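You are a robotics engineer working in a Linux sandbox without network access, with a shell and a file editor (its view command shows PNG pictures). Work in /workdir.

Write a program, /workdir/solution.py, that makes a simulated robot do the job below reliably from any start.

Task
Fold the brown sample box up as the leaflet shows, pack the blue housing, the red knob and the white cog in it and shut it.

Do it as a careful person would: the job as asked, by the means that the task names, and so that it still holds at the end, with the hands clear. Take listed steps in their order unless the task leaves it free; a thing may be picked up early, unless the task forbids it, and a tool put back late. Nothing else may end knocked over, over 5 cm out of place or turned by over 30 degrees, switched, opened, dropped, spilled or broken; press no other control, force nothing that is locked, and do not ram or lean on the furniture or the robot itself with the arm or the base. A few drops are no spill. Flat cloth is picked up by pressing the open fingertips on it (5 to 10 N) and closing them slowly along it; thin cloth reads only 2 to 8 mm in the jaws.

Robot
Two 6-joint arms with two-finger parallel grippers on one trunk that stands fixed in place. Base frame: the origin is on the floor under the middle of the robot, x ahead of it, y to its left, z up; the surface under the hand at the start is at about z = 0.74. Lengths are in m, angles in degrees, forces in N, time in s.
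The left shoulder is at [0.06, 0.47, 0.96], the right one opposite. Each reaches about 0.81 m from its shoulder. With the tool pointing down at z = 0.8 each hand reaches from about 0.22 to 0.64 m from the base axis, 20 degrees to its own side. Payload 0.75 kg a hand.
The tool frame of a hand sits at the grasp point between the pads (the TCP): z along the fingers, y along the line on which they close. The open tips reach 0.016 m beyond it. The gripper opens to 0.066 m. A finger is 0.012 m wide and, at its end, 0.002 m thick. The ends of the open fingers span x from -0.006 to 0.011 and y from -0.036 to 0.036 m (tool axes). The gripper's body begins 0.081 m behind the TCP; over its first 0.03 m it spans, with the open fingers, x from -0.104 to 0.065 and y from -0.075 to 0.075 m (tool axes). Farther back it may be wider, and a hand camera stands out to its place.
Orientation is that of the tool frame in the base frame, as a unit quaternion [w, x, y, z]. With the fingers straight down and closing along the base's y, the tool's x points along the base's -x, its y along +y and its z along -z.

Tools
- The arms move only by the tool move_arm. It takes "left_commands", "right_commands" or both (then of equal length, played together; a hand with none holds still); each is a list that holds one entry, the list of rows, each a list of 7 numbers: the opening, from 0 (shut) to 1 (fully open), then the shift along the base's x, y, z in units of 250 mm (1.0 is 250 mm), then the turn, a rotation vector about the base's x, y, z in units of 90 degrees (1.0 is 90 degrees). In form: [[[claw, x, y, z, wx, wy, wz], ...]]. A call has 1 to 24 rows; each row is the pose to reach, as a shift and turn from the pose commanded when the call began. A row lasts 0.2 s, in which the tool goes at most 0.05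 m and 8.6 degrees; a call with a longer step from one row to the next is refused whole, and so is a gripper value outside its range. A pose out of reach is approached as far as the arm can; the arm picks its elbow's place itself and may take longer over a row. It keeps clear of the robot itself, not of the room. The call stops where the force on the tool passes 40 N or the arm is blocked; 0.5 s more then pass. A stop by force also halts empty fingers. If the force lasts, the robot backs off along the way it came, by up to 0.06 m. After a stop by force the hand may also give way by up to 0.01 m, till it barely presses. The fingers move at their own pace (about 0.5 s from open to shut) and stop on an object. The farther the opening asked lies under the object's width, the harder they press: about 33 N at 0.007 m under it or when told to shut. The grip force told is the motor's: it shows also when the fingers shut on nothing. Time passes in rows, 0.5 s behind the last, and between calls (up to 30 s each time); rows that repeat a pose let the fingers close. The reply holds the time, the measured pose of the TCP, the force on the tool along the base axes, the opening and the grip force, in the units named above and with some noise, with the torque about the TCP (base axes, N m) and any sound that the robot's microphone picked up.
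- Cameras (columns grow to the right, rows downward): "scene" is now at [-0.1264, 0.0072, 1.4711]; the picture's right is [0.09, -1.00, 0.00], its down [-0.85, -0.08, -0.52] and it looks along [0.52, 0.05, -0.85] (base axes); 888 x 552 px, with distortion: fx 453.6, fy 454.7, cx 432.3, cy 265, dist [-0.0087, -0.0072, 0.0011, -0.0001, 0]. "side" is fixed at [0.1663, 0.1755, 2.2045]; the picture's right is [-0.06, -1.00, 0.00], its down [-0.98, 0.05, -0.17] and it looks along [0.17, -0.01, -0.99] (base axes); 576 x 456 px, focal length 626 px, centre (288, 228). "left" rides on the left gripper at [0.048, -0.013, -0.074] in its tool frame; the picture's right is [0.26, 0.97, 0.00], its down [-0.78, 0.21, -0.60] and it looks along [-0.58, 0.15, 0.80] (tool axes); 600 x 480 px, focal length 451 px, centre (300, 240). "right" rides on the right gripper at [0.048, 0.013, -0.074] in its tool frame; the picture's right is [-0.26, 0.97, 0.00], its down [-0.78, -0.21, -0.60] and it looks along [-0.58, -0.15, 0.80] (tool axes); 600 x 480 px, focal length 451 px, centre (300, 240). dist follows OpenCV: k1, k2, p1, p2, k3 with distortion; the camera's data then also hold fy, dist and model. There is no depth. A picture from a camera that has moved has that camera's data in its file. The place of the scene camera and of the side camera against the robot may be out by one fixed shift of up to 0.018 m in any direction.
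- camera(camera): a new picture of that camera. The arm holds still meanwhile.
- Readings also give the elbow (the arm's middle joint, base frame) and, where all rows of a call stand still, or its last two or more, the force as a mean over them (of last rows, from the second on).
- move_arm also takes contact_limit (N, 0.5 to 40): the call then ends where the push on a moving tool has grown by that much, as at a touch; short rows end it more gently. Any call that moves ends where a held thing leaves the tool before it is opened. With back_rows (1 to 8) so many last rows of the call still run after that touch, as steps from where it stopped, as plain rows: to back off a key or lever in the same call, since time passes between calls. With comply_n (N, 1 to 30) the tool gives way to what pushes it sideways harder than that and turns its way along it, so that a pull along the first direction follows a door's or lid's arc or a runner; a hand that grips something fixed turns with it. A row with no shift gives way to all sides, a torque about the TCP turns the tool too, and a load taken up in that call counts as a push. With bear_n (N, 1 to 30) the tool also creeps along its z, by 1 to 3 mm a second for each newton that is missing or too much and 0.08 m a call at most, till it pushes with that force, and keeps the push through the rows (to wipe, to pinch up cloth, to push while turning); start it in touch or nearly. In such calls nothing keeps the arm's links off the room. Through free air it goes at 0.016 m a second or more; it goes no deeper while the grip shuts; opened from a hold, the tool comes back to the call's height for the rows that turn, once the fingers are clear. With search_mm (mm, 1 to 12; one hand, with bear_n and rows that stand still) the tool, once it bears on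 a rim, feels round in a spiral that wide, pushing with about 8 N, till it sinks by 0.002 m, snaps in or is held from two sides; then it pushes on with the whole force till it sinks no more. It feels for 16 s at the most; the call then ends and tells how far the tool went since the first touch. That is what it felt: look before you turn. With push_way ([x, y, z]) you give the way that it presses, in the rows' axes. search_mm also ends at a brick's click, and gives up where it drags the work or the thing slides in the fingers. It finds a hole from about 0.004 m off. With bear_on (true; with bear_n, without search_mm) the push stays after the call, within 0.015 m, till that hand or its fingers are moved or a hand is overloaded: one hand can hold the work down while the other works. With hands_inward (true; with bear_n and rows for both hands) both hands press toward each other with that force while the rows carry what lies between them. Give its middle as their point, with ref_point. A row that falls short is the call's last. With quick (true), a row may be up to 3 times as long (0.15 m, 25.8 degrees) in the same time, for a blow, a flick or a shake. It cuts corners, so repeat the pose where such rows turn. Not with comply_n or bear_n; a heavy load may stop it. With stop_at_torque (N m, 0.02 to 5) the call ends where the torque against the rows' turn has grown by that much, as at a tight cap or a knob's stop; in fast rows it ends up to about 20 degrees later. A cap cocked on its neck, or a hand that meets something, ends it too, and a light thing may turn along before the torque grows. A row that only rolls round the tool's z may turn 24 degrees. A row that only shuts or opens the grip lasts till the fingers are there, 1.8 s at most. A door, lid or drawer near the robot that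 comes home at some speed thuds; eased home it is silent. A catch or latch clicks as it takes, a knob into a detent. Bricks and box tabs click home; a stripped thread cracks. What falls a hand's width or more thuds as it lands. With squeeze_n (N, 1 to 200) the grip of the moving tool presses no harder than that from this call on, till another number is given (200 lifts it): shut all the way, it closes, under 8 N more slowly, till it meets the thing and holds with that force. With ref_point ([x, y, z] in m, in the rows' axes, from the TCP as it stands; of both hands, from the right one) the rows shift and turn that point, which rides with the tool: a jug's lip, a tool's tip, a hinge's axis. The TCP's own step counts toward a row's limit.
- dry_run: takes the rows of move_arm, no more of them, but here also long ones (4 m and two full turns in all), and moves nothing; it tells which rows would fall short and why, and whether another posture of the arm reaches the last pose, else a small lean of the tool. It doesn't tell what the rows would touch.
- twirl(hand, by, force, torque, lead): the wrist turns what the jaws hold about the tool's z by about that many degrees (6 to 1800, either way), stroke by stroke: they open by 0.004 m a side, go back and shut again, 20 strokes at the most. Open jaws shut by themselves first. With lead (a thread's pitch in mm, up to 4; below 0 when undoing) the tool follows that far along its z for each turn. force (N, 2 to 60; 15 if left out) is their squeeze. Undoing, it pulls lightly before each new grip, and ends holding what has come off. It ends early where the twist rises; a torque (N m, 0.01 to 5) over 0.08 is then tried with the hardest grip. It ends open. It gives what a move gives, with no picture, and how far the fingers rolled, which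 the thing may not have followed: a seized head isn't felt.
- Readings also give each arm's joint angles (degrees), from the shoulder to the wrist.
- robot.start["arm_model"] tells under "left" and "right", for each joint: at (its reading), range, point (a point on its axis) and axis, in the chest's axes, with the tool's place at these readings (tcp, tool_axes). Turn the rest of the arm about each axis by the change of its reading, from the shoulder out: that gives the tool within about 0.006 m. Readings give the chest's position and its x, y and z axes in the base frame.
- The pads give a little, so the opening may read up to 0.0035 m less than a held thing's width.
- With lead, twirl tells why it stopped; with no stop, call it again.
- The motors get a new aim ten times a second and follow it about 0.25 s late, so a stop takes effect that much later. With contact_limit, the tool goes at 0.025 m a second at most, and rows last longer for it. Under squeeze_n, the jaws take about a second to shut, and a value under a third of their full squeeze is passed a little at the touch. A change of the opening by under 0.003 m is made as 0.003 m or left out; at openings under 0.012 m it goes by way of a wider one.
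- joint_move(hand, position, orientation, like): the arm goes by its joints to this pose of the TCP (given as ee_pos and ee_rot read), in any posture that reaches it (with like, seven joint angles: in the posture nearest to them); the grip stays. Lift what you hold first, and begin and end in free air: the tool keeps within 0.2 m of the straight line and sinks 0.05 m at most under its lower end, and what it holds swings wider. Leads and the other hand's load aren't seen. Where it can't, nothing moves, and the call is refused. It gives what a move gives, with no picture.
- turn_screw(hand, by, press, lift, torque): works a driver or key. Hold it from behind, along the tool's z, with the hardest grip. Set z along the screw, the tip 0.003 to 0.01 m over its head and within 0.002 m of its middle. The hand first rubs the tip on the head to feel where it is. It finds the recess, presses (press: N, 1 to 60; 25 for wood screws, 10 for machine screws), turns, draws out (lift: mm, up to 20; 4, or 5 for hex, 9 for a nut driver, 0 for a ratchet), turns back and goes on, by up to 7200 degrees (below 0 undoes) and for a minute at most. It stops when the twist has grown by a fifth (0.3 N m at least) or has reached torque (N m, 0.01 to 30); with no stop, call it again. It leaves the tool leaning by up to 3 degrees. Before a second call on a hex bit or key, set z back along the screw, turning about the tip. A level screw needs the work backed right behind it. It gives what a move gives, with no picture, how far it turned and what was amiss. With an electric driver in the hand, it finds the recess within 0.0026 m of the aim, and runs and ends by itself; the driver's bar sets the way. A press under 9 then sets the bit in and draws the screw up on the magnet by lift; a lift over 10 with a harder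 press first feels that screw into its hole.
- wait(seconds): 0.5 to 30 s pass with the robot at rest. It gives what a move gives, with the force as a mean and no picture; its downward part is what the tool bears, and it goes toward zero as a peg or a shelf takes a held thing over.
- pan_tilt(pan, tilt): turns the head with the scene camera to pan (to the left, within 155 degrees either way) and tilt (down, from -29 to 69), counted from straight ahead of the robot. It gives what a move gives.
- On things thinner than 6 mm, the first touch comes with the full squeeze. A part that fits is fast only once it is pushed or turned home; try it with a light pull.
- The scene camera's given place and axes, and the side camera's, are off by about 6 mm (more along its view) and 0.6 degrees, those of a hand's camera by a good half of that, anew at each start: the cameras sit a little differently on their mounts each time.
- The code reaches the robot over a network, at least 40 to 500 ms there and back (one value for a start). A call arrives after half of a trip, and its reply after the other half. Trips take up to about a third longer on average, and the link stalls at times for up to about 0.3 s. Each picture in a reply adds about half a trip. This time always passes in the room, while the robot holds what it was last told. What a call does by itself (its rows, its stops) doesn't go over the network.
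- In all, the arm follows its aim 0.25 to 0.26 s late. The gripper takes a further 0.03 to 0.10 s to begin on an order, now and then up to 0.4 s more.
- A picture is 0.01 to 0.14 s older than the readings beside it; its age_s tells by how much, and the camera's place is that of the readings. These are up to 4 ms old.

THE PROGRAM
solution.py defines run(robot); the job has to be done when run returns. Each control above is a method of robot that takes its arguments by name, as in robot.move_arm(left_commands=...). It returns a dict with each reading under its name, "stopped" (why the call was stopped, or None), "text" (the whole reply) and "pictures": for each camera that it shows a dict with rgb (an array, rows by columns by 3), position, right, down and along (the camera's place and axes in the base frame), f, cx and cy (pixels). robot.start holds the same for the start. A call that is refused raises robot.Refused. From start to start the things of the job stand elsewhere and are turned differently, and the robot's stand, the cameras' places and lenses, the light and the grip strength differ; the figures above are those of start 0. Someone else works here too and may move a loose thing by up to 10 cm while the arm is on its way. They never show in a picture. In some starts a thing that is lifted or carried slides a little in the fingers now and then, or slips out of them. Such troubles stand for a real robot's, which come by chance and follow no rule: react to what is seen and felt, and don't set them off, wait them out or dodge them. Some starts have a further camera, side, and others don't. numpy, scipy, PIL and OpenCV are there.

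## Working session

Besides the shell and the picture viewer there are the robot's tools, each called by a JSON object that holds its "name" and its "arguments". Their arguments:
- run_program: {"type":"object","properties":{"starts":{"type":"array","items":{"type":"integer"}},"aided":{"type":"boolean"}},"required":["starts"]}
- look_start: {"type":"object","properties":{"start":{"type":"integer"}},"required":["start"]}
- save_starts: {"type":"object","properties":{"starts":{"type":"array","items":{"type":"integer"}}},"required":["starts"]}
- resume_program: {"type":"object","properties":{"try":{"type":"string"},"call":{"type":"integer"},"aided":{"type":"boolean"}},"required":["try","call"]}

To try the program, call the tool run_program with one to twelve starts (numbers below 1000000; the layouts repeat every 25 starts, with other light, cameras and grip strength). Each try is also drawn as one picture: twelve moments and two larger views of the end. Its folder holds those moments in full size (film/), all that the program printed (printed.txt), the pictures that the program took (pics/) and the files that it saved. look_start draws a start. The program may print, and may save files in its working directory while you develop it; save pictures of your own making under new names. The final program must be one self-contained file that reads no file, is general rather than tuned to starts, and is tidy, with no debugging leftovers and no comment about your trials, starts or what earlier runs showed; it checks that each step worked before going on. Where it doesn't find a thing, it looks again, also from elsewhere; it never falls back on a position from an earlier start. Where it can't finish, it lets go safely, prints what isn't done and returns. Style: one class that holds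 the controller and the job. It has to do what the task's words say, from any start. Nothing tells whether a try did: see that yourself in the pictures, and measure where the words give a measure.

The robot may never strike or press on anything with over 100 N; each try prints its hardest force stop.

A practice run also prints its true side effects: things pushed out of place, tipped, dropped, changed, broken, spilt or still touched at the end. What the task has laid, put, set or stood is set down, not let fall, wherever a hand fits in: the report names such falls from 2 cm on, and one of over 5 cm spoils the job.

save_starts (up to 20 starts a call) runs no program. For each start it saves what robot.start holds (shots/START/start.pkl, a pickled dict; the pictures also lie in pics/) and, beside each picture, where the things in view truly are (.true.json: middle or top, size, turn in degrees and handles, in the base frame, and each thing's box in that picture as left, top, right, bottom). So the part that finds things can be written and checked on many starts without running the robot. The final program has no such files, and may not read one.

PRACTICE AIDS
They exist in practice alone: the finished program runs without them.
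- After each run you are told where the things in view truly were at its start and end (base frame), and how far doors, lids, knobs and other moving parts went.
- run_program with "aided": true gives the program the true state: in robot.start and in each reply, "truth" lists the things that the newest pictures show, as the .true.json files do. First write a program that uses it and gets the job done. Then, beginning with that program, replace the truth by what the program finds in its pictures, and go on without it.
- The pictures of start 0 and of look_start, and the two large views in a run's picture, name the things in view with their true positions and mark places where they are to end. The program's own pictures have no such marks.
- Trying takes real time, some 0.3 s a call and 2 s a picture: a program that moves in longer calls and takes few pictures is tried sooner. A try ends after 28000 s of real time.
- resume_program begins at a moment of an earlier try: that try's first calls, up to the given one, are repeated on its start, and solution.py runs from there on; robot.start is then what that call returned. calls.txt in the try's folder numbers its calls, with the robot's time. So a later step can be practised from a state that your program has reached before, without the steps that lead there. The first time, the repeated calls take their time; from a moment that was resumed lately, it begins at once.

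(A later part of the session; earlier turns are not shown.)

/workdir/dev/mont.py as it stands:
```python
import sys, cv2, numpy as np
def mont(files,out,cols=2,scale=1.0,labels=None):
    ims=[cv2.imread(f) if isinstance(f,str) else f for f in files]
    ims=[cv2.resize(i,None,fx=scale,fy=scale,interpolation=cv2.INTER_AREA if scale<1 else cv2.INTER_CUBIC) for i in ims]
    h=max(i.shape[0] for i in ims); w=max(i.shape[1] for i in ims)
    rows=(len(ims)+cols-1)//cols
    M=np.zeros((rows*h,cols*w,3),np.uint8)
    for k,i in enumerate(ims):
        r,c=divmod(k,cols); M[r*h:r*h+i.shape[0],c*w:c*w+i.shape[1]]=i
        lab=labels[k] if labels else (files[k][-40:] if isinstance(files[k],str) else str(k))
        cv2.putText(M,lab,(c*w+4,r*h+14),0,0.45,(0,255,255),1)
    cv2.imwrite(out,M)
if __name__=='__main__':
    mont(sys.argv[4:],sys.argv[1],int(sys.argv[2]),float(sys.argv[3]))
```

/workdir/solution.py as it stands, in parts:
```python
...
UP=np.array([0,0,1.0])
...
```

View /workdir/start0/pics/000_scene.png

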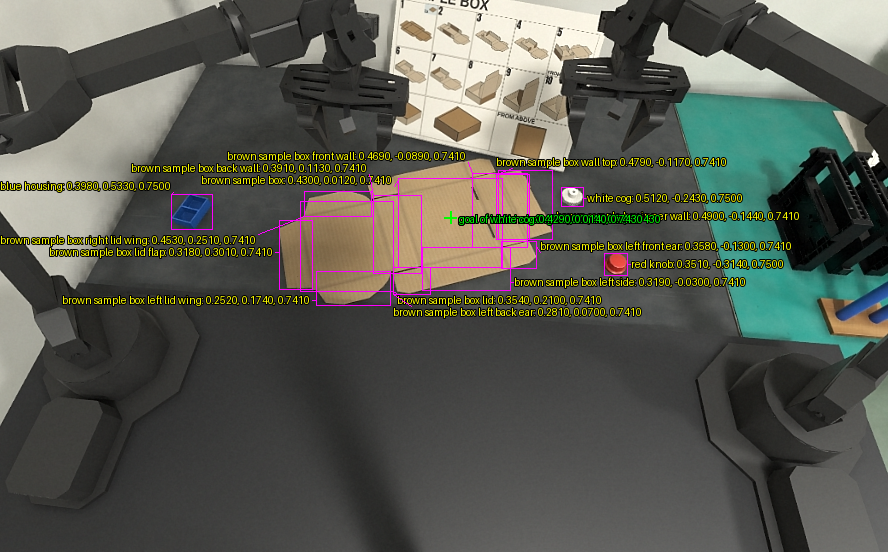

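```bash
cd /workdir && ls -la v pics runs/010_start4 runs/002_start0/pics | head -120; cat dev/e3.py; cat runs/010_start4/printed.txt | cut -c1-250 | head -60
```

```text
pics:
total 8
drwxr-xr-x 2 agent agent 4096 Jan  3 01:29 .
drwxr-xr-x 8 agent agent 4096 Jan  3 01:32 ..

runs/002_start0/pics:
total 5428
drwxr-xr-x 2 agent agent   4096 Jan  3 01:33 .
drwxr-xr-x 4 agent agent   4096 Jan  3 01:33 ..
-rw-r--r-- 1 agent agent    195 Jan  1  1970 000_left.json
-rw-r--r-- 1 agent agent 350994 Jan  1  1970 000_left.png
-rw-r--r-- 1 agent agent    200 Jan  1  1970 000_right.json
-rw-r--r-- 1 agent agent 367698 Jan  1  1970 000_right.png
-rw-r--r-- 1 agent agent    278 Jan  1  1970 000_scene.json
-rw-r--r-- 1 agent agent 639409 Jan  1  1970 000_scene.png
-rw-r--r-- 1 agent agent    199 Jan  1  1970 000_side.json
-rw-r--r-- 1 agent agent 371749 Jan  1  1970 000_side.png
-rw-r--r-- 1 agent agent    278 Jan  1  1970 004_scene.json
-rw-r--r-- 1 agent agent 636312 Jan  1  1970 004_scene.png
-rw-r--r-- 1 agent agent    199 Jan  1  1970 005_side.json
-rw-r--r-- 1 agent agent 371052 Jan  1  1970 005_side.png
-rw-r--r-- 1 agent agent    197 Jan  1  1970 007_right.json
-rw-r--r-- 1 agent agent 384596 Jan  1  1970 007_right.png
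-rw-r--r-- 1 agent agent    199 Jan  1  1970 009_right.json
-rw-r--r-- 1 agent agent 376527 Jan  1  1970 009_right.png
-rw-r--r-- 1 agent agent    199 Jan  1  1970 012_right.json
-rw-r--r-- 1 agent agent 375750 Jan  1  1970 012_right.png
-rw-r--r-- 1 agent agent    278 Jan  1  1970 013_scene.json
-rw-r--r-- 1 agent agent 631972 Jan  1  1970 013_scene.png
-rw-r--r-- 1 agent agent    197 Jan  1  1970 017_left.json
-rw-r--r-- 1 agent agent 346757 Jan  1  1970 017_left.png
-rw-r--r-- 1 agent agent    278 Jan  1  1970 018_scene.json
-rw-r--r-- 1 agent agent 629706 Jan  1  1970 018_scene.png

runs/010_start4:
total 1144
drwxr-xr-x  4 agent agent    4096 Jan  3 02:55 .
drwxr-xr-x 12 agent agent    4096 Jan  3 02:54 ..
-rw-r--r--  1 agent agent     447 Jan  1  1970 calls.txt
drwxr-xr-x  2 agent agent    4096 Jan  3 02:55 film
-rw-r--r--  1 agent agent 1010407 Jan  1  1970 film.png
-rw-r--r--  1 agent agent  124406 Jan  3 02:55 log.pkl
drwxr-xr-x  2 agent agent    4096 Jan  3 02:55 pics
-rw-r--r--  1 agent agent    2114 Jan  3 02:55 printed.txt
-rw-r--r--  1 agent agent    7648 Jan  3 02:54 solution.py

v:
total 1140
drwxr-xr-x 2 agent agent    4096 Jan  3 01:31 .
drwxr-xr-x 8 agent agent    4096 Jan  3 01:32 ..
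-rw-r--r-- 1 agent agent 1157282 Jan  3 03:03 m1.png
def run(robot):
    j=J(robot); rng=np.random.default_rng(0); D=[]
    for P,lean in (([.36,.16,.86],15),([.46,.14,.86],35),([.33,.33,.86],0)):
        P={'left':np.array(P),'right':np.array(P)*[1,-1,1]}
        j.path(**{h:[(P[h],aim(heading(h,P[h]),lean),0)] for h in HANDS})
        q0={h:j.arm[h].ik(j.p[h],j.R[h],j.q(h)) for h in HANDS}; q=dict(q0)
        for k in range(40):
            w={}
            for h in HANDS:
                d=rng.normal(size=6)*rng.choice([.4,1,2])*np.radians(1); q[h]=q0[h]+np.clip(q[h]-q0[h]+d,-.06,.06)
                w[h]=[(*j.arm[h].fk(q[h])[:2],0)]
            ok=j.path(**w,step=.012,hold=int(rng.choice([0,0,3])))
            for rep in range(2 if k%8==0 else 1):
                if rep: j.take(robot.wait(seconds=3))
                for h in HANDS:
                    qm=j.arm[h].ik(*j.pose(h),q[h]); Jm=j.arm[h].fk(qm)[2]
                    D.append((h,lean,ok,rep,q[h],qm,j.q(h),Jm.T@np.r_[j.last[h+'_force'],j.last[h+'_moment']],j.last['time_s']))
    pickle.dump(D,open('D.pkl','wb'))
press t=9.1 r p=[426.3 -47.3 763.4] err=[ 1.9  2.  20.5] r=[ 1.9 -0.6  0. ] F=[-11.3, -11.4, 25.3] w=0.0659  
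down t=13.2 l p=[437.1 290.3 773.4] err=[-3.3 -0.9  5.7] r=[-0.7 -0.2  0.2] F=[0.6, 0.1, 4.4] w=0.0661  
in t=15.1 l p=[425.8 256.7 777.2] err=[-4.2  2.8  0.4] r=[-0.2  0.2  0.1] F=[-1.9, 0.6, -0.4] w=0.0661  
bw=0 fw=0 iw=-0 lfe=0 lw=-0 ls=0 lid=-0 fl=-0 rw=0 rs=0 wt=-0 box [0.435, -0.02, 0.741] -2.0 t0
up t=16.6 l p=[423.2 255.8 782.4] err=[-7.3  2.9 -7.6] r=[-0.   1.4  0.3] F=[-0.7, 0.0, -8.2] w=0.0661  
bw=0 fw=0 iw=-0 lfe=0 lw=-0 ls=0 lid=-0 fl=-0 rfe=0 rs=0 wt=-0 box [0.435, -0.02, 0.741] -2.0 t0
up t=17.5 l p=[423.5 255.3 790.6] err=[-7.   2.7 -7.5] r=[-0.1  1.2  0.3] F=[1.0, -1.2, -7.1] w=0.0661  
bw=0 fw=0 iw=-0 lfe=0 lw=-0 ls=0 lid=-0 fl=-0 rfe=0 rs=0 wt=-0 box [0.435, -0.02, 0.741] -2.0 t0
up t=18.6 l p=[423.3 253.8 800.1] err=[-7.1  1.7 -8.2] r=[0.  1.4 0.4] F=[-0.2, -0.9, -7.8] w=0.0661  
bw=0 fw=0 iw=-0 lfe=0 lw=-0 ls=0 lid=-0 fl=-0 rfe=0 rs=0 wt=-0 box [0.435, -0.02, 0.741] -2.0 t0
bw=0 fw=0 iw=-0 lfe=0 lw=-0 ls=0 lid=-0 fl=-0 rfe=0 rs=0 wt=-0 box [0.435, -0.02, 0.741] -2.0 t0
down t=23.4 l p=[440.5 290.9 774.4] err=[ 0.1 -0.3  6.7] r=[-0.7 -0.3  0.2] F=[3.0, -0.8, 4.6] w=0.0661  
in t=25.9 l p=[416.3 238.3 778.9] err=[-6.5  3.4 -2.1] r=[0.2 0.9 0.1] F=[-4.7, 1.9, -3.5] w=0.0661  
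bw=0 fw=0 iw=-0 lfe=0 lw=-0 ls=0 lid=-0 fl=0 rw=0 rs=0 wt=-0 box [0.435, -0.02, 0.741] -2.0 t0
up t=27.3 l p=[416.6 235.8 787.3] err=[-6.7  2.2 -7. ] r=[0.1 1.4 0.3] F=[-1.3, -0.8, -8.2] w=0.0661  
bw=0 fw=0 iw=-0 lfe=0 lw=-0 ls=0 lid=-0 fl=0 rfe=0 rs=0 wt=-0 box [0.435, -0.02, 0.741] -2.0 t0
up t=28.2 l p=[417.1 235.4 794.8] err=[-6.1  2.4 -7.7] r=[0.2 1.3 0.5] F=[-1.3, 0.9, -7.8] w=0.0661  
bw=0 fw=0 iw=-0 lfe=0 lw=-0 ls=0 lid=-0 fl=0 rfe=0 rs=0 wt=-0 box [0.435, -0.02, 0.741] -2.0 t0
up t=29.3 l p=[417.5 234.3 805.9] err=[-5.5  2.  -6.9] r=[-0.1  1.1  0.2] F=[2.3, -2.0, -7.6] w=0.0661  
bw=0 fw=0 iw=-0 lfe=0 lw=-0 ls=0 lid=-0 fl=0 rfe=0 rs=0 wt=-0 box [0.435, -0.02, 0.741] -2.0 t0
bw=0 fw=0 iw=-0 lfe=0 lw=-0 ls=0 lid=-0 fl=0 rfe=0 rs=0 wt=-0 box [0.435, -0.02, 0.741] -2.0 t0
```

```bash
cd /workdir && python3 dev/mont.py v/m2.png 2 1.0 runs/002_start0/pics/007_right.png runs/002_start0/pics/009_right.png runs/002_start0/pics/012_right.png runs/002_start0/pics/017_left.png
```

```text
(no output)
```

View /workdir/v/m2.png

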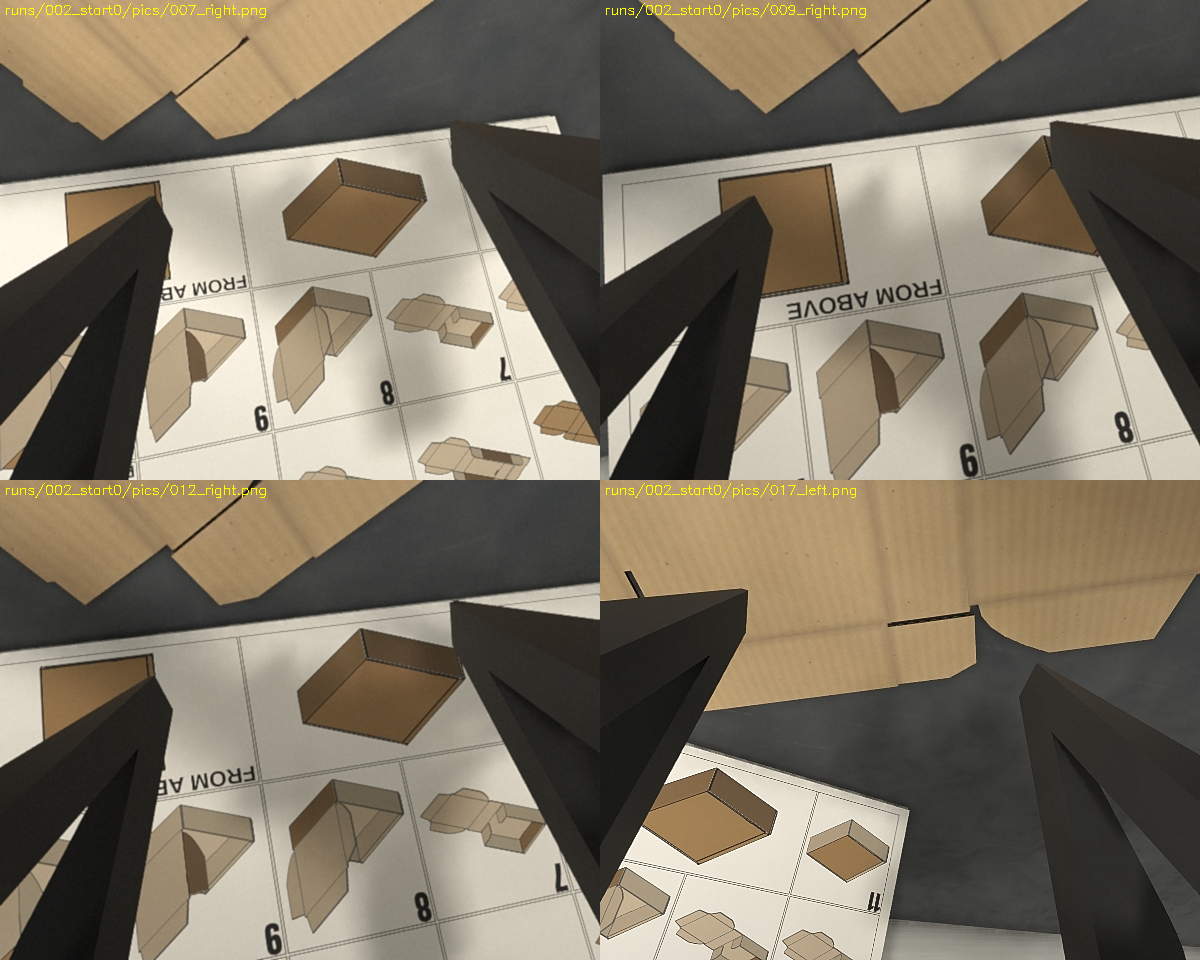

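View /workdir/runs/010_start4/film.png

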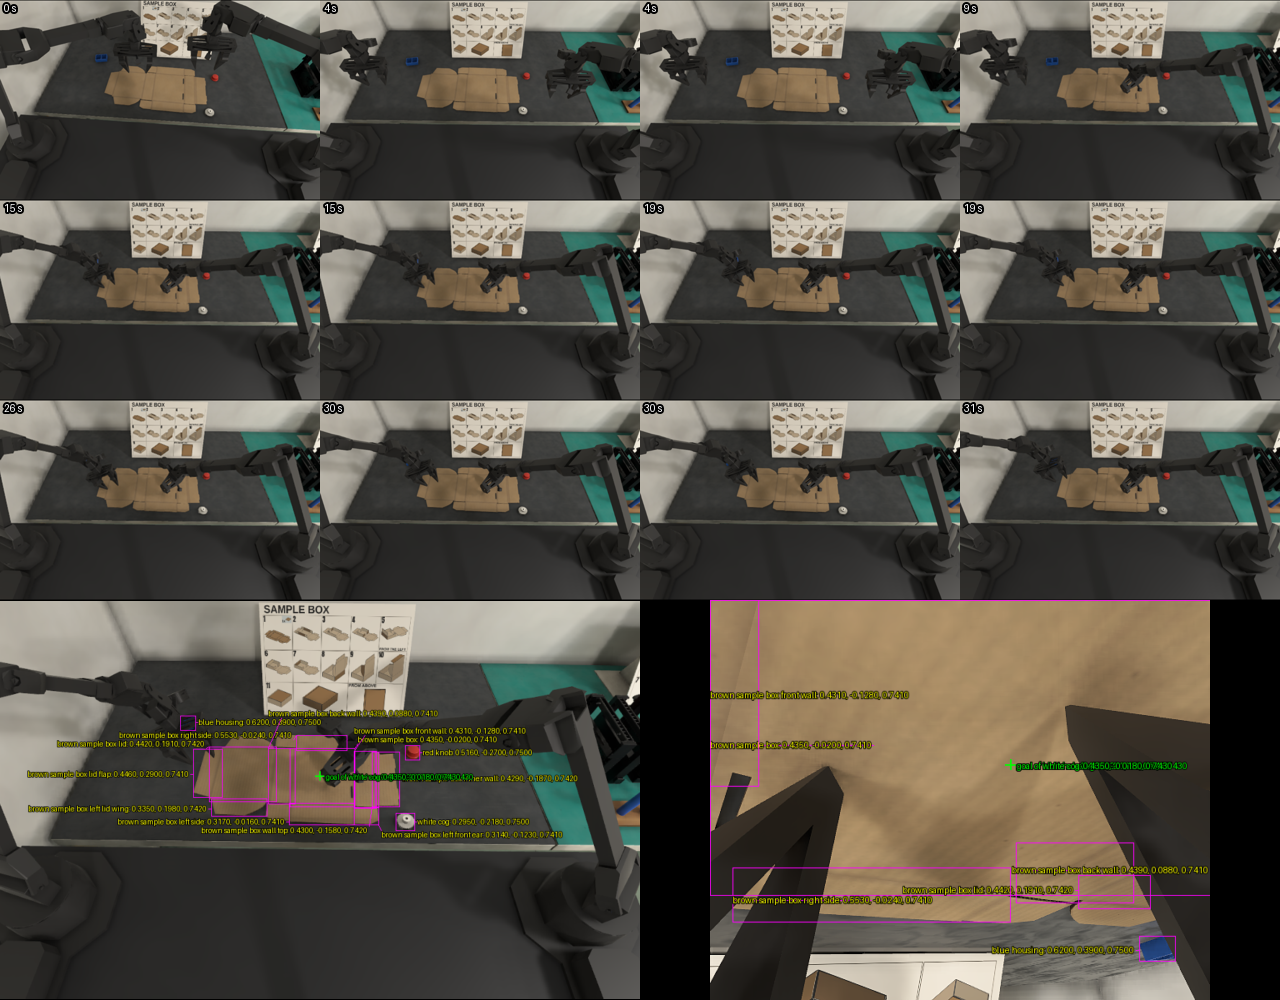

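View /workdir/v/m1.png

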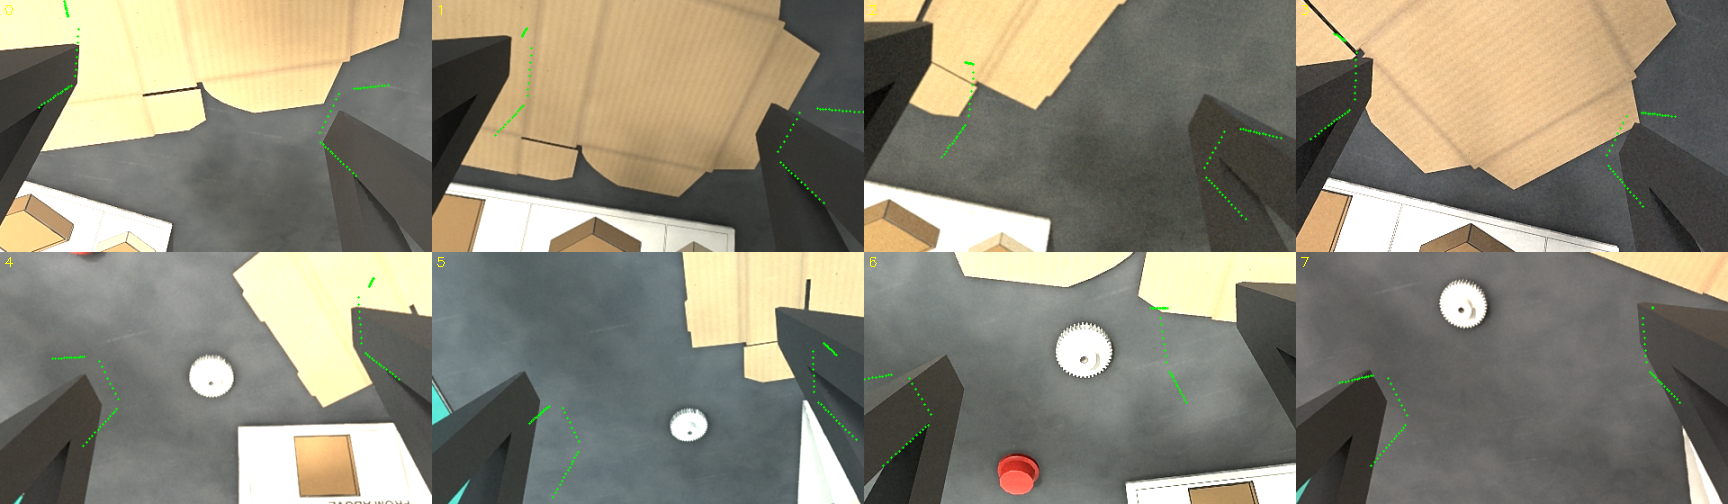

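```bash
cd /workdir && cat > dev/c1.py <<'EOF'
import numpy as np, time, pickle, cv2
from scipy.spatial.transform import Rotation
from scipy.ndimage import map_coordinates
np.set_printoptions(suppress=True,linewidth=200,precision=2)
HANDS=('left','right'); UP=np.array([0,0,1.0]); RAD=np.pi/180
def unit(v): v=np.asarray(v,float); return v/np.linalg.norm(v)
def rot(v): return cv2.Rodrigues(np.asarray(v,float))[0]
def rvec(R): return Rotation.from_matrix(R).as_rotvec()
def Rz(a): c,s=np.cos(a),np.sin(a); return np.array([[c,-s,0],[s,c,0],[0,0,1.]])
def Ry(a): c,s=np.cos(a),np.sin(a); return np.array([[c,0,s],[0,1.,0],[-s,0,c]])
def frame(z,y):
    z=unit(z); y=np.array(y,float); y=unit(y-z*(y@z)); return np.column_stack([np.cross(y,z),y,z])
def aim(head,lean,roll=0):
    a,l=head*RAD,lean*RAD; d=np.array([np.cos(a),np.sin(a),0])
    return frame(d*np.sin(l)-UP*np.cos(l),[-d[1],d[0],0])@Rz(roll*RAD)
def wrap(a): return (a+np.pi)%(2*np.pi)-np.pi
L1,L2,L3,BEND=0.30594,0.3,0.2,np.arctan2(.06,.3)
KP=np.array([43,265,227,12,37,10.4]); STICK=np.array([.13,.6,.33,.1,.15,.08])*RAD
SHORT={'left front ear':'lfe','right front ear':'rfe','left back ear':'lbe','right back ear':'rbe','left side':'ls','right side':'rs','front wall':'fw','wall top':'wt','inner wall':'iw','back wall':'bw','lid':'lid','left lid wing':'lw','right lid wing':'rw','lid flap':'fl'}
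class Arm:
    def __init__(s,name):
        s.name=name; s.sign=1 if name=='right' else -1; s.S=np.array([.06,-.47*s.sign,.96])
        s.off=np.zeros(6); s.bias=np.zeros(6); s.way=np.zeros(6); s.F=np.zeros(3); s.at=np.zeros(3)
    def fk(s,q,jac=False):
        H=Rz(q[0]); F=H@Ry(q[1]+q[2]); G=F@Rz(q[3]); R=G@Ry(q[4])@Rz(q[5])
        e=s.S+L1*H@Ry(q[1]+BEND)[:,2]; w=e+L2*F[:,2]; p=w+L3*R[:,2]
        if not jac: return p,R
        A=np.array([UP,H[:,1],H[:,1],F[:,2],G[:,1],R[:,2]]); P=np.array([s.S,s.S,e,w,w,w])
        return np.vstack([np.cross(A,p-P).T,A.T])
    def ik(s,p,R,near):
        w=p-L3*R[:,2]-s.S; r=np.hypot(*w[:2]); d=min(np.linalg.norm(w),L1+L2-1e-4); q0=np.arctan2(w[1],w[0])
        b=np.arccos((d*d-L1*L1-L2*L2)/(2*L1*L2)); q1=np.arctan2(r,w[2])-np.arctan2(L2*np.sin(b),L1+L2*np.cos(b))-BEND; q2=b+BEND
        M=(Rz(q0)@Ry(q1+q2)).T@R; best=None
        for k in(1,-1):
            q=np.array([q0,q1,q2,np.arctan2(k*M[1,2],k*M[0,2]),k*np.arccos(np.clip(M[2,2],-1,1)),np.arctan2(k*M[2,1],-k*M[2,0])])
            if best is None or np.abs(q-near).sum()<np.abs(best-near).sum(): best=q
        return best
    def read(s,r):
        a=r[s.name+'_joint angles']; w=r[s.name+'_ee_rot']
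        s.rp=np.array(r[s.name+'_ee_pos']); s.rR=Rotation.from_quat([*w[1:],w[0]]).as_matrix()
        s.qa=np.array([s.sign*a[0],a[1],a[3],s.sign*a[4],a[5],s.sign*a[6]])*RAD
        s.q=s.ik(s.rp,s.rR,s.qa); s.force=np.array(r[s.name+'_force']); s.moment=np.array(r[s.name+'_moment']); s.width=r[s.name+'_gripper_width']
    def pose(s): return s.fk(s.q+s.off)
    def sync(s):
        s.cp,s.cR=s.rp,s.rR; s.p,s.R=s.pose(); s.qd=s.q.copy(); s.F=np.zeros(3)
    def command(s,p,R,F):
        q=s.ik(p,R,s.qd+s.off)-s.off
        s.way=np.clip(s.way+(q-s.qd)/(.1*RAD),-1,1); s.qd=q
        s.push=s.fk(q,True).T@np.r_[F,np.cross(R@s.at,F)]/KP
        s.qc=q+s.bias+STICK*s.way+s.push
        return s.fk(s.qc)
    def heading(s,p): return np.arctan2(p[1]-s.S[1],p[0]-s.S[0])/RAD
class J:
    def __init__(s,robot):
        s.r=robot; s.log=[]; s.T={}; s.A={h:Arm(h) for h in HANDS}; s.L,s.Rt=s.A['left'],s.A['right']
        s.take(robot.start)
        for a in s.A.values(): a.sync(); a.g=min(1,a.width/.066)
    def take(s,r):
        if 'left_ee_pos' in r:
            s.last=r
            for a in s.A.values(): a.read(r)
        s.log.append({k:v for k,v in r.items() if k!='pictures'}|{'cams':{c:{k:v for k,v in p.items() if k!='rgb'} for c,p in r.get('pictures',{}).items()},'arms':{h:{k:np.copy(v) for k,v in a.__dict__.items()} for h,a in s.A.items()}})
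        for x in r.get('truth') or []: s.T[x['name']]=x
        return r
    def cam(s,c): return s.take(s.r.camera(camera=c))['pictures'][c]
    def save(s): pickle.dump(s.log,open('log.pkl','wb'))
    def angles(s,only=None):
        t=s.log[-1].get('truth') or []; b=[x for x in t if x['name']=='brown sample box']
        return ' '.join(f"{SHORT[x['name'][17:]]}={x['now']:.0f}" for x in sorted(t,key=lambda x:x['name']) if 'now' in x and abs(x['now'])>.5)+(f" box {b[0]['centre']} {b[0]['yaw']} t{b[0]['tilt']}" if b else '')
    def say(s,h,tag=''):
        a=s.A[h]; p,R=a.pose()
        print(f"{tag} {h[0]} err={np.round((p-a.p)*1000,1)} r={np.round(rvec(R@a.R.T)/RAD,1)} F={np.round(a.force)} w={a.width*1000:.1f} g={s.last[h+'_finger_force']:.0f} {s.last['stopped'] or ''}",s.angles())
    def path(s,step=0.035,turn=7,hold=0,**kw):
        """left=[(p,R,g,F),...]"""
        W={h:kw.pop(h) for h in HANDS if h in kw}; rows={h:[] for h in W}
        for i in range(max(len(w) for w in W.values())):
            cur={h:(s.A[h].p,s.A[h].R,s.A[h].g,s.A[h].F) for h in W}
            nxt={h:[c if x is None else np.array(x,float) for c,x in zip(cur[h],(tuple(w[min(i,len(w)-1)])+(None,)*3))] for h,w in W.items()}
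            n=max(1,*[int(np.ceil(max(np.linalg.norm(nxt[h][0]-cur[h][0])/step,np.linalg.norm(rvec(nxt[h][1]@cur[h][1].T))/RAD/turn)-1e-6)) for h in W])
            for h in W:
                a=s.A[h]; c,e=cur[h],nxt[h]; w=rvec(e[1]@c[1].T)
                for t in np.arange(1,n+1)/n: rows[h].append((*a.command(c[0]+(e[0]-c[0])*t,rot(w*t)@c[1],c[3]+(e[3]-c[3])*t),float(c[2]+(e[2]-c[2])*t)))
                a.p,a.R,a.g,a.F=e
        out={h:[] for h in W}; prev={h:(s.A[h].cp,s.A[h].cR) for h in W}
        for i in range(len(next(iter(rows.values())))):
            n=max(int(max(np.linalg.norm(rows[h][i][0]-prev[h][0])/.049,np.linalg.norm(rvec(rows[h][i][1]@prev[h][1].T))/RAD/8.5))+1 for h in W)
            for h in W:
                p,R,g=rows[h][i]; w=rvec(R@prev[h][1].T)
                out[h]+=[(prev[h][0]+(p-prev[h][0])*t,rot(w*t)@prev[h][1],g) for t in np.arange(1,n+1)/n]; prev[h]=(p,R)
        for h in W: out[h]+=[out[h][-1]]*hold
        n=len(out[h])
        for i in range(0,n,24):
            r=s.r.move_arm(**{h+'_commands':[[[min(1,max(0,g)),*((p-s.A[h].cp)/.25),*(rvec(R@s.A[h].cR.T)/(np.pi/2))] for p,R,g in out[h][i:i+24]]] for h in W},**kw)
            for h in W: s.A[h].cp,s.A[h].cR,_=out[h][min(i+24,n)-1]
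            s.take(r)
            if r['stopped'] or 'out of reach' in r['text']:
                print('STOP',r['stopped'],[x[:200] for x in r['text'].split('\n') if 'reach' in x])
                for h in W: s.say(h,'STOP'); s.A[h].sync()
                return False
        return True
    def go(s,h,p=None,R=None,g=None,F=None,**kw): return s.path(**{h:[(p,R,g,F)]},**kw)
    def learn(s,h):
        a=s.A[h]; a.bias+=(a.qd-a.q)*(np.abs(a.way)>.99)
    def jump(s,h,p,R):
        a=s.A[h]; q=a.ik(p,R,a.q)-a.off; pp,RR=a.fk(q); w=Rotation.from_matrix(RR).as_quat(); d=q/RAD
        s.take(s.r.joint_move(hand=h,position=list(pp),orientation=[w[3],*w[:3]],like=[a.sign*d[0],d[1],0,d[2],a.sign*d[3],d[4],a.sign*d[5]]))
        a.cp,a.cR,a.p,a.R,a.qd=pp,RR,p,R,q; a.qc=q
    def box(s):
        b=s.T['brown sample box']; s.c=np.array([*b['centre'][:2],0.74]); s.B=Rz(b['yaw']*RAD); s.yaw=b['yaw']
    def W(s,u,v,z=0): return s.c+s.B@np.array([u,v,z])/1000
EOF
cat > dev/e4.py <<'EOF'
def run(robot):
    j=J(robot); j.box()
    for h in HANDS:
        a=j.A[h]; o=j.A['left' if h=='right' else 'right']
        pk=np.array([.3,-.36*o.sign,1.02]); j.go(o.name,pk,aim(o.heading(pk),0))
        p=j.W(0,30,50); R=aim(a.heading(p),10)
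        j.go(h,p+UP*.08,R); print('go  ',(a.qd-a.q)/RAD,a.way)
        j.jump(h,p+UP*.04,R); print('jump',(a.qd-a.q)/RAD, a.force)
        j.go(h,p+UP*.041,R); print('tiny',(a.qd-a.q)/RAD,a.way)
        j.go(h,p,R); print('go  ',(a.qd-a.q)/RAD,a.way)
        for g in(1,.6,.3,0):
            j.go(h,g=g,hold=3); j.cam(h)
        j.go(h,p+UP*.1,R,1); print('up  ',(a.qd-a.q)/RAD,a.way)
    j.save()
EOF
cat dev/c1.py dev/e4.py > solution.py
```

```text
(no output)
```

{"name": "run_program", "arguments": {"starts": [4,1,0], "aided": true}}

```text
start 4: the program ran to its end; ended at 36 s after 28 calls; force stops 0; side effects: none; picture: runs/011_start4/film.png
truly, at the start (base frame, m): brown sample box middle [0.435, -0.02, 0.741], turned -2.0 degrees; blue housing middle [0.62, 0.39, 0.75], turned 100.0 degrees; brown sample box inside top [0.435, -0.019, 0.743], turned -2.0 degrees; red knob middle [0.516, -0.27, 0.75], turned -91.0 degrees; white cog middle [0.295, -0.218, 0.75], turned -129.0 degrees; brown sample box left back ear middle [0.321, 0.091, 0.741], turned to 0.0 degrees (shut 90.0, open 0.0); brown sample box left lid wing middle [0.335, 0.198, 0.741], turned to 0.0 degrees (shut 90.0, open 0.0); brown sample box back wall middle [0.438, 0.088, 0.741], turned to -0.0 degrees (shut 90.0, open 0.0); brown sample box left side middle [0.317, -0.016, 0.741], turned to 0.0 degrees (shut 90.0, open 0.0); brown sample box lid middle [0.442, 0.191, 0.741], turned to 0.0 degrees (shut 90.0, open 0.0); brown sample box left front ear middle [0.313, -0.124, 0.741], turned to -0.0 degrees (shut 90.0, open 0.0); brown sample box front wall middle [0.431, -0.129, 0.741], turned to -0.0 degrees (shut 90.0, open 0.0); brown sample box wall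 top middle [0.43, -0.158, 0.741], turned to -0.0 degrees (shut 90.0, open 0.0); brown sample box inner wall middle [0.429, -0.188, 0.741], turned to -0.0 degrees (shut 90.0, open 0.0); brown sample box lid flap middle [0.446, 0.289, 0.741], turned to 0.0 degrees (shut 90.0, open 0.0); brown sample box right back ear middle [0.556, 0.083, 0.741], turned to 0.0 degrees (shut 90.0, open 0.0)
truly, at the end (base frame, m): brown sample box middle [0.435, -0.02, 0.741], turned -2.0 degrees; blue housing middle [0.62, 0.39, 0.75], turned 100.0 degrees; brown sample box inside top [0.435, -0.019, 0.743], turned -2.0 degrees; red knob middle [0.516, -0.27, 0.75], turned -91.0 degrees; white cog middle [0.295, -0.218, 0.75], turned -129.0 degrees; brown sample box back wall middle [0.438, 0.088, 0.741], turned to -0.0 degrees (shut 90.0, open 0.0); brown sample box left side middle [0.317, -0.016, 0.741], turned to 0.0 degrees (shut 90.0, open 0.0); brown sample box right side middle [0.553, -0.024, 0.741], turned to 0.0 degrees (shut 90.0, open 0.0); brown sample box front wall middle [0.431, -0.129, 0.741], turned to -0.0 degrees (shut 90.0, open 0.0); brown sample box left back ear middle [0.321, 0.091, 0.741], turned to 0.0 degrees (shut 90.0, open 0.0); brown sample box right back ear middle [0.556, 0.083, 0.741], turned to 0.0 degrees (shut 90.0, open 0.0); brown sample box wall top middle [0.43, -0.158, 0.741], turned to -0.0 degrees (shut 90.0, open 0.0); brown sample box left front ear middle [0.313, -0.124, 0.741], turned to -0.0 degrees (shut 90.0, open 0.0); brown sample box right front ear middle [0.549, -0.132, 0.741], turned to -0.0 degrees (shut 90.0, open 0.0); brown sample box lid middle [0.442, 0.191, 0.741], turned to 0.0 degrees (shut 90.0, open 0.0); brown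 sample box inner wall middle [0.429, -0.188, 0.741], turned to -0.0 degrees (shut 90.0, open 0.0)
truly, parts that move: brown sample box left back ear turns from 90 (shut) to 0 (open) degrees: 0 at the start, 0 to 0 on the way, 0 at the end; brown sample box left lid wing turns from 90 (shut) to 0 (open) degrees: 0 at the start, 0 to 0 on the way, 0 at the end; brown sample box back wall turns from 90 (shut) to 0 (open) degrees: -0 at the start, -0 to -0 on the way, -0 at the end; brown sample box left side turns from 90 (shut) to 0 (open) degrees: 0 at the start, 0 to 0 on the way, 0 at the end; brown sample box lid turns from 90 (shut) to 0 (open) degrees: 0 at the start, 0 to 0 on the way, 0 at the end; brown sample box left front ear turns from 90 (shut) to 0 (open) degrees: -0 at the start, -0 to -0 on the way, -0 at the end; brown sample box front wall turns from 90 (shut) to 0 (open) degrees: -0 at the start, -0 to -0 on the way, -0 at the end; brown sample box wall top turns from 90 (shut) to 0 (open) degrees: -0 at the start, -0 to -0 on the way, -0 at the end
go   [-0.16 -0.21 -0.91  0.87  0.13 -0.37] [ 1.  1. -1. -1. -1.  1.]
jump [-0.14 -0.35 -0.24  0.48 -0.08 -0.44] [ 2.3 -2.1  4.1]
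tiny [-0.15 -0.51 -0.52  0.53  0.26 -0.47] [ 1.    0.29 -1.   -1.    0.32  1.  ]
go   [-0.14 -0.92 -0.63  0.13  0.22 -0.43] [ 1.  1.  1. -1. -1.  1.]
up   [ 0.03 -1.79 -0.56  0.04  0.25  0.35] [ 1. -1. -1. -1.  1.  1.]
go   [ 0.25 -0.28 -1.3  -0.83  0.75  0.38] [ 1.    1.   -1.   -0.71  1.   -1.  ]
jump [ 0.16 -0.53  0.14 -0.01 -0.42 -0.02] [1.6 1.  3.6]
tiny [ 0.09 -0.64 -0.17 -0.05 -0.12 -0.07] [ 1.    0.39 -1.   -0.71  1.   -1.  ]
go   [ 0.07 -1.5   0.26 -0.07 -0.46  0.38] [ 1.    1.    1.   -0.71 -1.   -1.  ]
up   [-0.08 -1.88 -0.58  0.12  0.31  0.08] [ 1.   -1.   -1.   -0.71  1.   -1.  ]

start 1: the program ran to its end; ended at 31 s after 28 calls; force stops 0; side effects: none; picture: runs/011_start1/film.png
truly, at the start (base frame, m): brown sample box middle [0.462, -0.085, 0.741], turned -2.0 degrees; blue housing middle [0.407, 0.352, 0.75], turned -175.0 degrees; brown sample box inside top [0.462, -0.084, 0.743], turned -2.0 degrees; red knob middle [0.304, -0.275, 0.75], turned 104.0 degrees; white cog middle [0.641, -0.3, 0.75], turned 158.0 degrees; brown sample box left back ear middle [0.348, 0.027, 0.741], turned to 0.0 degrees (shut 90.0, open 0.0); brown sample box left lid wing middle [0.363, 0.134, 0.741], turned to 0.0 degrees (shut 90.0, open 0.0); brown sample box back wall middle [0.466, 0.023, 0.741], turned to -0.0 degrees (shut 90.0, open 0.0); brown sample box lid middle [0.471, 0.126, 0.741], turned to 0.0 degrees (shut 90.0, open 0.0); brown sample box left side middle [0.344, -0.08, 0.741], turned to 0.0 degrees (shut 90.0, open 0.0); brown sample box inner wall middle [0.455, -0.253, 0.741], turned to -0.0 degrees (shut 90.0, open 0.0); brown sample box wall top middle [0.456, -0.223, 0.741], turned to -0.0 degrees (shut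 90.0, open 0.0); brown sample box left front ear middle [0.34, -0.188, 0.741], turned to -0.0 degrees (shut 90.0, open 0.0); brown sample box front wall middle [0.458, -0.193, 0.741], turned to -0.0 degrees (shut 90.0, open 0.0); brown sample box lid flap middle [0.475, 0.224, 0.741], turned to 0.0 degrees (shut 90.0, open 0.0); brown sample box right lid wing middle [0.578, 0.125, 0.741], turned to 0.0 degrees (shut 90.0, open 0.0)
truly, at the end (base frame, m): brown sample box middle [0.462, -0.085, 0.741], turned -2.0 degrees; blue housing middle [0.407, 0.352, 0.75], turned -175.0 degrees; brown sample box inside top [0.462, -0.084, 0.743], turned -2.0 degrees; red knob middle [0.304, -0.275, 0.75], turned 104.0 degrees; white cog middle [0.641, -0.3, 0.75], turned 158.0 degrees; brown sample box back wall middle [0.466, 0.023, 0.741], turned to -0.0 degrees (shut 90.0, open 0.0); brown sample box left side middle [0.344, -0.08, 0.741], turned to 0.0 degrees (shut 90.0, open 0.0); brown sample box right side middle [0.58, -0.09, 0.741], turned to 0.0 degrees (shut 90.0, open 0.0); brown sample box left back ear middle [0.348, 0.027, 0.741], turned to 0.0 degrees (shut 90.0, open 0.0); brown sample box front wall middle [0.458, -0.193, 0.741], turned to -0.0 degrees (shut 90.0, open 0.0); brown sample box right back ear middle [0.584, 0.017, 0.741], turned to 0.0 degrees (shut 90.0, open 0.0); brown sample box wall top middle [0.456, -0.223, 0.741], turned to -0.0 degrees (shut 90.0, open 0.0); brown sample box left front ear middle [0.34, -0.188, 0.741], turned to -0.0 degrees (shut 90.0, open 0.0); brown sample box lid middle [0.471, 0.126, 0.741], turned to 0.0 degrees (shut 90.0, open 0.0); brown sample box right front ear middle [0.575, -0.198, 0.741], turned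 to -0.0 degrees (shut 90.0, open 0.0); brown sample box inner wall middle [0.455, -0.253, 0.741], turned to -0.0 degrees (shut 90.0, open 0.0)
truly, parts that move: brown sample box left back ear turns from 90 (shut) to 0 (open) degrees: 0 at the start, 0 to 0 on the way, 0 at the end; brown sample box left lid wing turns from 90 (shut) to 0 (open) degrees: 0 at the start, 0 to 0 on the way, 0 at the end; brown sample box back wall turns from 90 (shut) to 0 (open) degrees: -0 at the start, -0 to -0 on the way, -0 at the end; brown sample box lid turns from 90 (shut) to 0 (open) degrees: 0 at the start, 0 to 0 on the way, 0 at the end; brown sample box left side turns from 90 (shut) to 0 (open) degrees: 0 at the start, 0 to 0 on the way, 0 at the end; brown sample box inner wall turns from 90 (shut) to 0 (open) degrees: -0 at the start, -0 to -0 on the way, -0 at the end; brown sample box wall top turns from 90 (shut) to 0 (open) degrees: -0 at the start, -0 to -0 on the way, -0 at the end; brown sample box left front ear turns from 90 (shut) to 0 (open) degrees: -0 at the start, -0 to -0 on the way, -0 at the end
go   [-0.31  2.18 -6.15  0.97  2.99 -0.33] [ 1.  1. -1. -1. -1.  1.]
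jump [-0.13  1.56 -4.47 -0.03  1.84 -0.15] [-1.4  2.   3.9]
tiny [-0.06  1.3  -4.36 -0.08  2.09 -0.19] [ 1.   0.1 -1.  -1.  -0.1  1. ]
STOP None ['left hand out of reach, approached as far as the arm can: row 2 (row 2: joint 2 at its end (1 is at the shoulder); short by 0.01 m and 0.0 degrees)']
STOP l err=[-18.8  26.3 -18.7] r=[ 1.6  1.  -0.1] F=[ 12. -17.  -3.] w=66.0 g=0   box [0.462, -0.085, 0.741] -2.0 t0
go   [0. 0. 0. 0. 0. 0.] [ 1.  1. -1. -1. -1.  1.]
STOP None ['left hand out of reach, approached as far as the arm can: row 2 (row 2: joint 2 at its end (1 is at the shoulder); short by 0.022 m and 1.0 degrees)']
STOP l err=[-15.6  21.7 -68.5] r=[ 0.3  0.4 -0. ] F=[-4.  5. -2.] w=33.1 g=0   box [0.462, -0.085, 0.741] -2.0 t0
up   [0. 0. 0. 0. 0. 0.] [ 0.47 -1.   -1.   -1.    1.   -0.55]
go   [ 0.25  0.09 -1.38 -0.47  0.67  0.39] [ 1.    1.   -1.   -0.89  1.   -1.  ]
jump [ 0.28 -0.28 -0.21 -0.37 -0.17  0.41] [1.  1.8 3.7]
tiny [ 0.19 -0.51 -0.18 -0.29 -0.12  0.29] [ 1.    0.23 -1.   -0.89  1.   -1.  ]
go   [-0.   -0.62 -1.2   0.08  0.5  -0.1 ] [ 1.    1.    1.   -0.89 -1.   -1.  ]
up   [-0.13 -1.79 -0.54  0.23  0.45 -0.15] [ 1.   -1.   -1.   -0.89  1.   -1.  ]

start 0: the program ran to its end; ended at 31 s after 28 calls; force stops 0; side effects: none; picture: runs/011_start0/film.png
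truly, at the start (base frame, m): brown sample box middle [0.43, 0.012, 0.741], turned 21.0 degrees; blue housing middle [0.398, 0.533, 0.75], turned 168.0 degrees; brown sample box inside top [0.429, 0.014, 0.743], turned 21.0 degrees; red knob middle [0.351, -0.314, 0.75], turned -62.0 degrees; white cog middle [0.512, -0.243, 0.75], turned -19.0 degrees; brown sample box left front ear middle [0.358, -0.13, 0.741], turned to -0.0 degrees (shut 90.0, open 0.0); brown sample box lid middle [0.354, 0.21, 0.741], turned to 0.0 degrees (shut 90.0, open 0.0); brown sample box back wall middle [0.391, 0.113, 0.741], turned to -0.0 degrees (shut 90.0, open 0.0); brown sample box left lid wing middle [0.252, 0.174, 0.741], turned to 0.0 degrees (shut 90.0, open 0.0); brown sample box left back ear middle [0.281, 0.07, 0.741], turned to 0.0 degrees (shut 90.0, open 0.0); brown sample box inner wall middle [0.49, -0.144, 0.741], turned to -0.0 degrees (shut 90.0, open 0.0); brown sample box wall top middle [0.479, -0.117, 0.741], turned to -0.0 degrees (shut 90.0, open 0.0); brown sample box front wall middle [0.469, -0.089, 0.741], turned to -0.0 degrees (shut 90.0, open 0.0); brown sample box lid flap middle [0.318, 0.301, 0.741], turned to 0.0 degrees (shut 90.0, open 0.0); brown sample box right lid wing middle [0.453, 0.251, 0.741], turned to 0.0 degrees (shut 90.0, open 0.0); brown sample box left side middle [0.319, -0.03, 0.741], turned to 0.0 degrees (shut 90.0, open 0.0)
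truly, at the end (base frame, m): brown sample box middle [0.43, 0.012, 0.741], turned 21.0 degrees; blue housing middle [0.398, 0.533, 0.75], turned 168.0 degrees; brown sample box inside top [0.429, 0.014, 0.743], turned 21.0 degrees; red knob middle [0.351, -0.314, 0.75], turned -62.0 degrees; white cog middle [0.512, -0.243, 0.75], turned -19.0 degrees; brown sample box back wall middle [0.391, 0.113, 0.741], turned to -0.0 degrees (shut 90.0, open 0.0); brown sample box left side middle [0.319, -0.03, 0.741], turned to 0.0 degrees (shut 90.0, open 0.0); brown sample box right side middle [0.54, 0.055, 0.741], turned to 0.0 degrees (shut 90.0, open 0.0); brown sample box front wall middle [0.469, -0.089, 0.741], turned to -0.0 degrees (shut 90.0, open 0.0); brown sample box left back ear middle [0.281, 0.07, 0.741], turned to 0.0 degrees (shut 90.0, open 0.0); brown sample box right back ear middle [0.501, 0.155, 0.741], turned to 0.0 degrees (shut 90.0, open 0.0); brown sample box wall top middle [0.479, -0.117, 0.741], turned to -0.0 degrees (shut 90.0, open 0.0); brown sample box left front ear middle [0.358, -0.13, 0.741], turned to -0.0 degrees (shut 90.0, open 0.0); brown sample box right front ear middle [0.578, -0.046, 0.741], turned to -0.0 degrees (shut 90.0, open 0.0); brown sample box inner wall middle [0.49, -0.144, 0.741], turned to -0.0 degrees (shut 90.0, open 0.0); brown sample box lid middle [0.354, 0.21, 0.741], turned to 0.0 degrees (shut 90.0, open 0.0)
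truly, parts that move: brown sample box left front ear turns from 90 (shut) to 0 (open) degrees: -0 at the start, -0 to -0 on the way, -0 at the end; brown sample box lid turns from 90 (shut) to 0 (open) degrees: 0 at the start, 0 to 0 on the way, 0 at the end; brown sample box back wall turns from 90 (shut) to 0 (open) degrees: -0 at the start, -0 to -0 on the way, -0 at the end; brown sample box left lid wing turns from 90 (shut) to 0 (open) degrees: 0 at the start, 0 to 0 on the way, 0 at the end; brown sample box left back ear turns from 90 (shut) to 0 (open) degrees: 0 at the start, 0 to 0 on the way, 0 at the end; brown sample box inner wall turns from 90 (shut) to 0 (open) degrees: -0 at the start, -0 to -0 on the way, -0 at the end; brown sample box wall top turns from 90 (shut) to 0 (open) degrees: -0 at the start, -0 to -0 on the way, -0 at the end; brown sample box front wall turns from 90 (shut) to 0 (open) degrees: -0 at the start, -0 to -0 on the way, -0 at the end
go   [-0.3   0.   -1.    1.    0.26 -0.55] [ 1.  1. -1. -1. -1.  1.]
jump [-0.22 -0.46  0.07  0.31 -0.38 -0.23] [ 0.7 -1.   4.8]
tiny [-0.19 -0.67  0.1   0.24 -0.35 -0.17] [ 1.    0.17 -1.   -1.    0.32  1.  ]
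go   [-0.2  -0.94 -0.32  0.31 -0.28 -0.29] [ 1.  1.  1. -1. -1.  1.]
up   [-0.12 -1.41 -0.49 -0.04 -0.14 -0.03] [ 1. -1. -1. -1.  1.  1.]
go   [ 0.05  0.88 -3.06 -0.6   1.27  0.09] [ 1.    1.   -1.   -0.58  1.   -1.  ]
jump [ 0.04 -0.07 -0.65 -0.28  0.16 -0.02] [2.8 3.2 4.6]
tiny [ 0.07 -0.91 -0.44 -0.13 -0.18 -0.07] [ 1.    0.56 -1.   -0.58  1.   -1.  ]
go   [-0.   -0.89 -0.65  0.01  0.05  0.19] [ 1.    1.    1.   -0.58 -1.   -1.  ]
up   [-0.08 -0.07 -4.05  0.12  2.07  0.01] [ 1.    1.   -1.   -0.58  1.   -1.  ]
```

```bash
cd /workdir && ls runs/011_start4/pics/*.png | tr '\n' ' '; python3 dev/mont.py v/m2.png 4 0.7 $(ls runs/011_start4/pics/*_left.png | tail -4) $(ls runs/011_start4/pics/*_right.png | tail -4)
```

```text
runs/011_start4/pics/000_left.png runs/011_start4/pics/000_right.png runs/011_start4/pics/000_scene.png runs/011_start4/pics/000_side.png runs/011_start4/pics/008_left.png runs/011_start4/pics/011_left.png runs/011_start4/pics/013_left.png runs/011_start4/pics/015_left.png runs/011_start4/pics/025_right.png runs/011_start4/pics/028_right.png runs/011_start4/pics/030_right.png runs/011_start4/pics/032_right.png 
```

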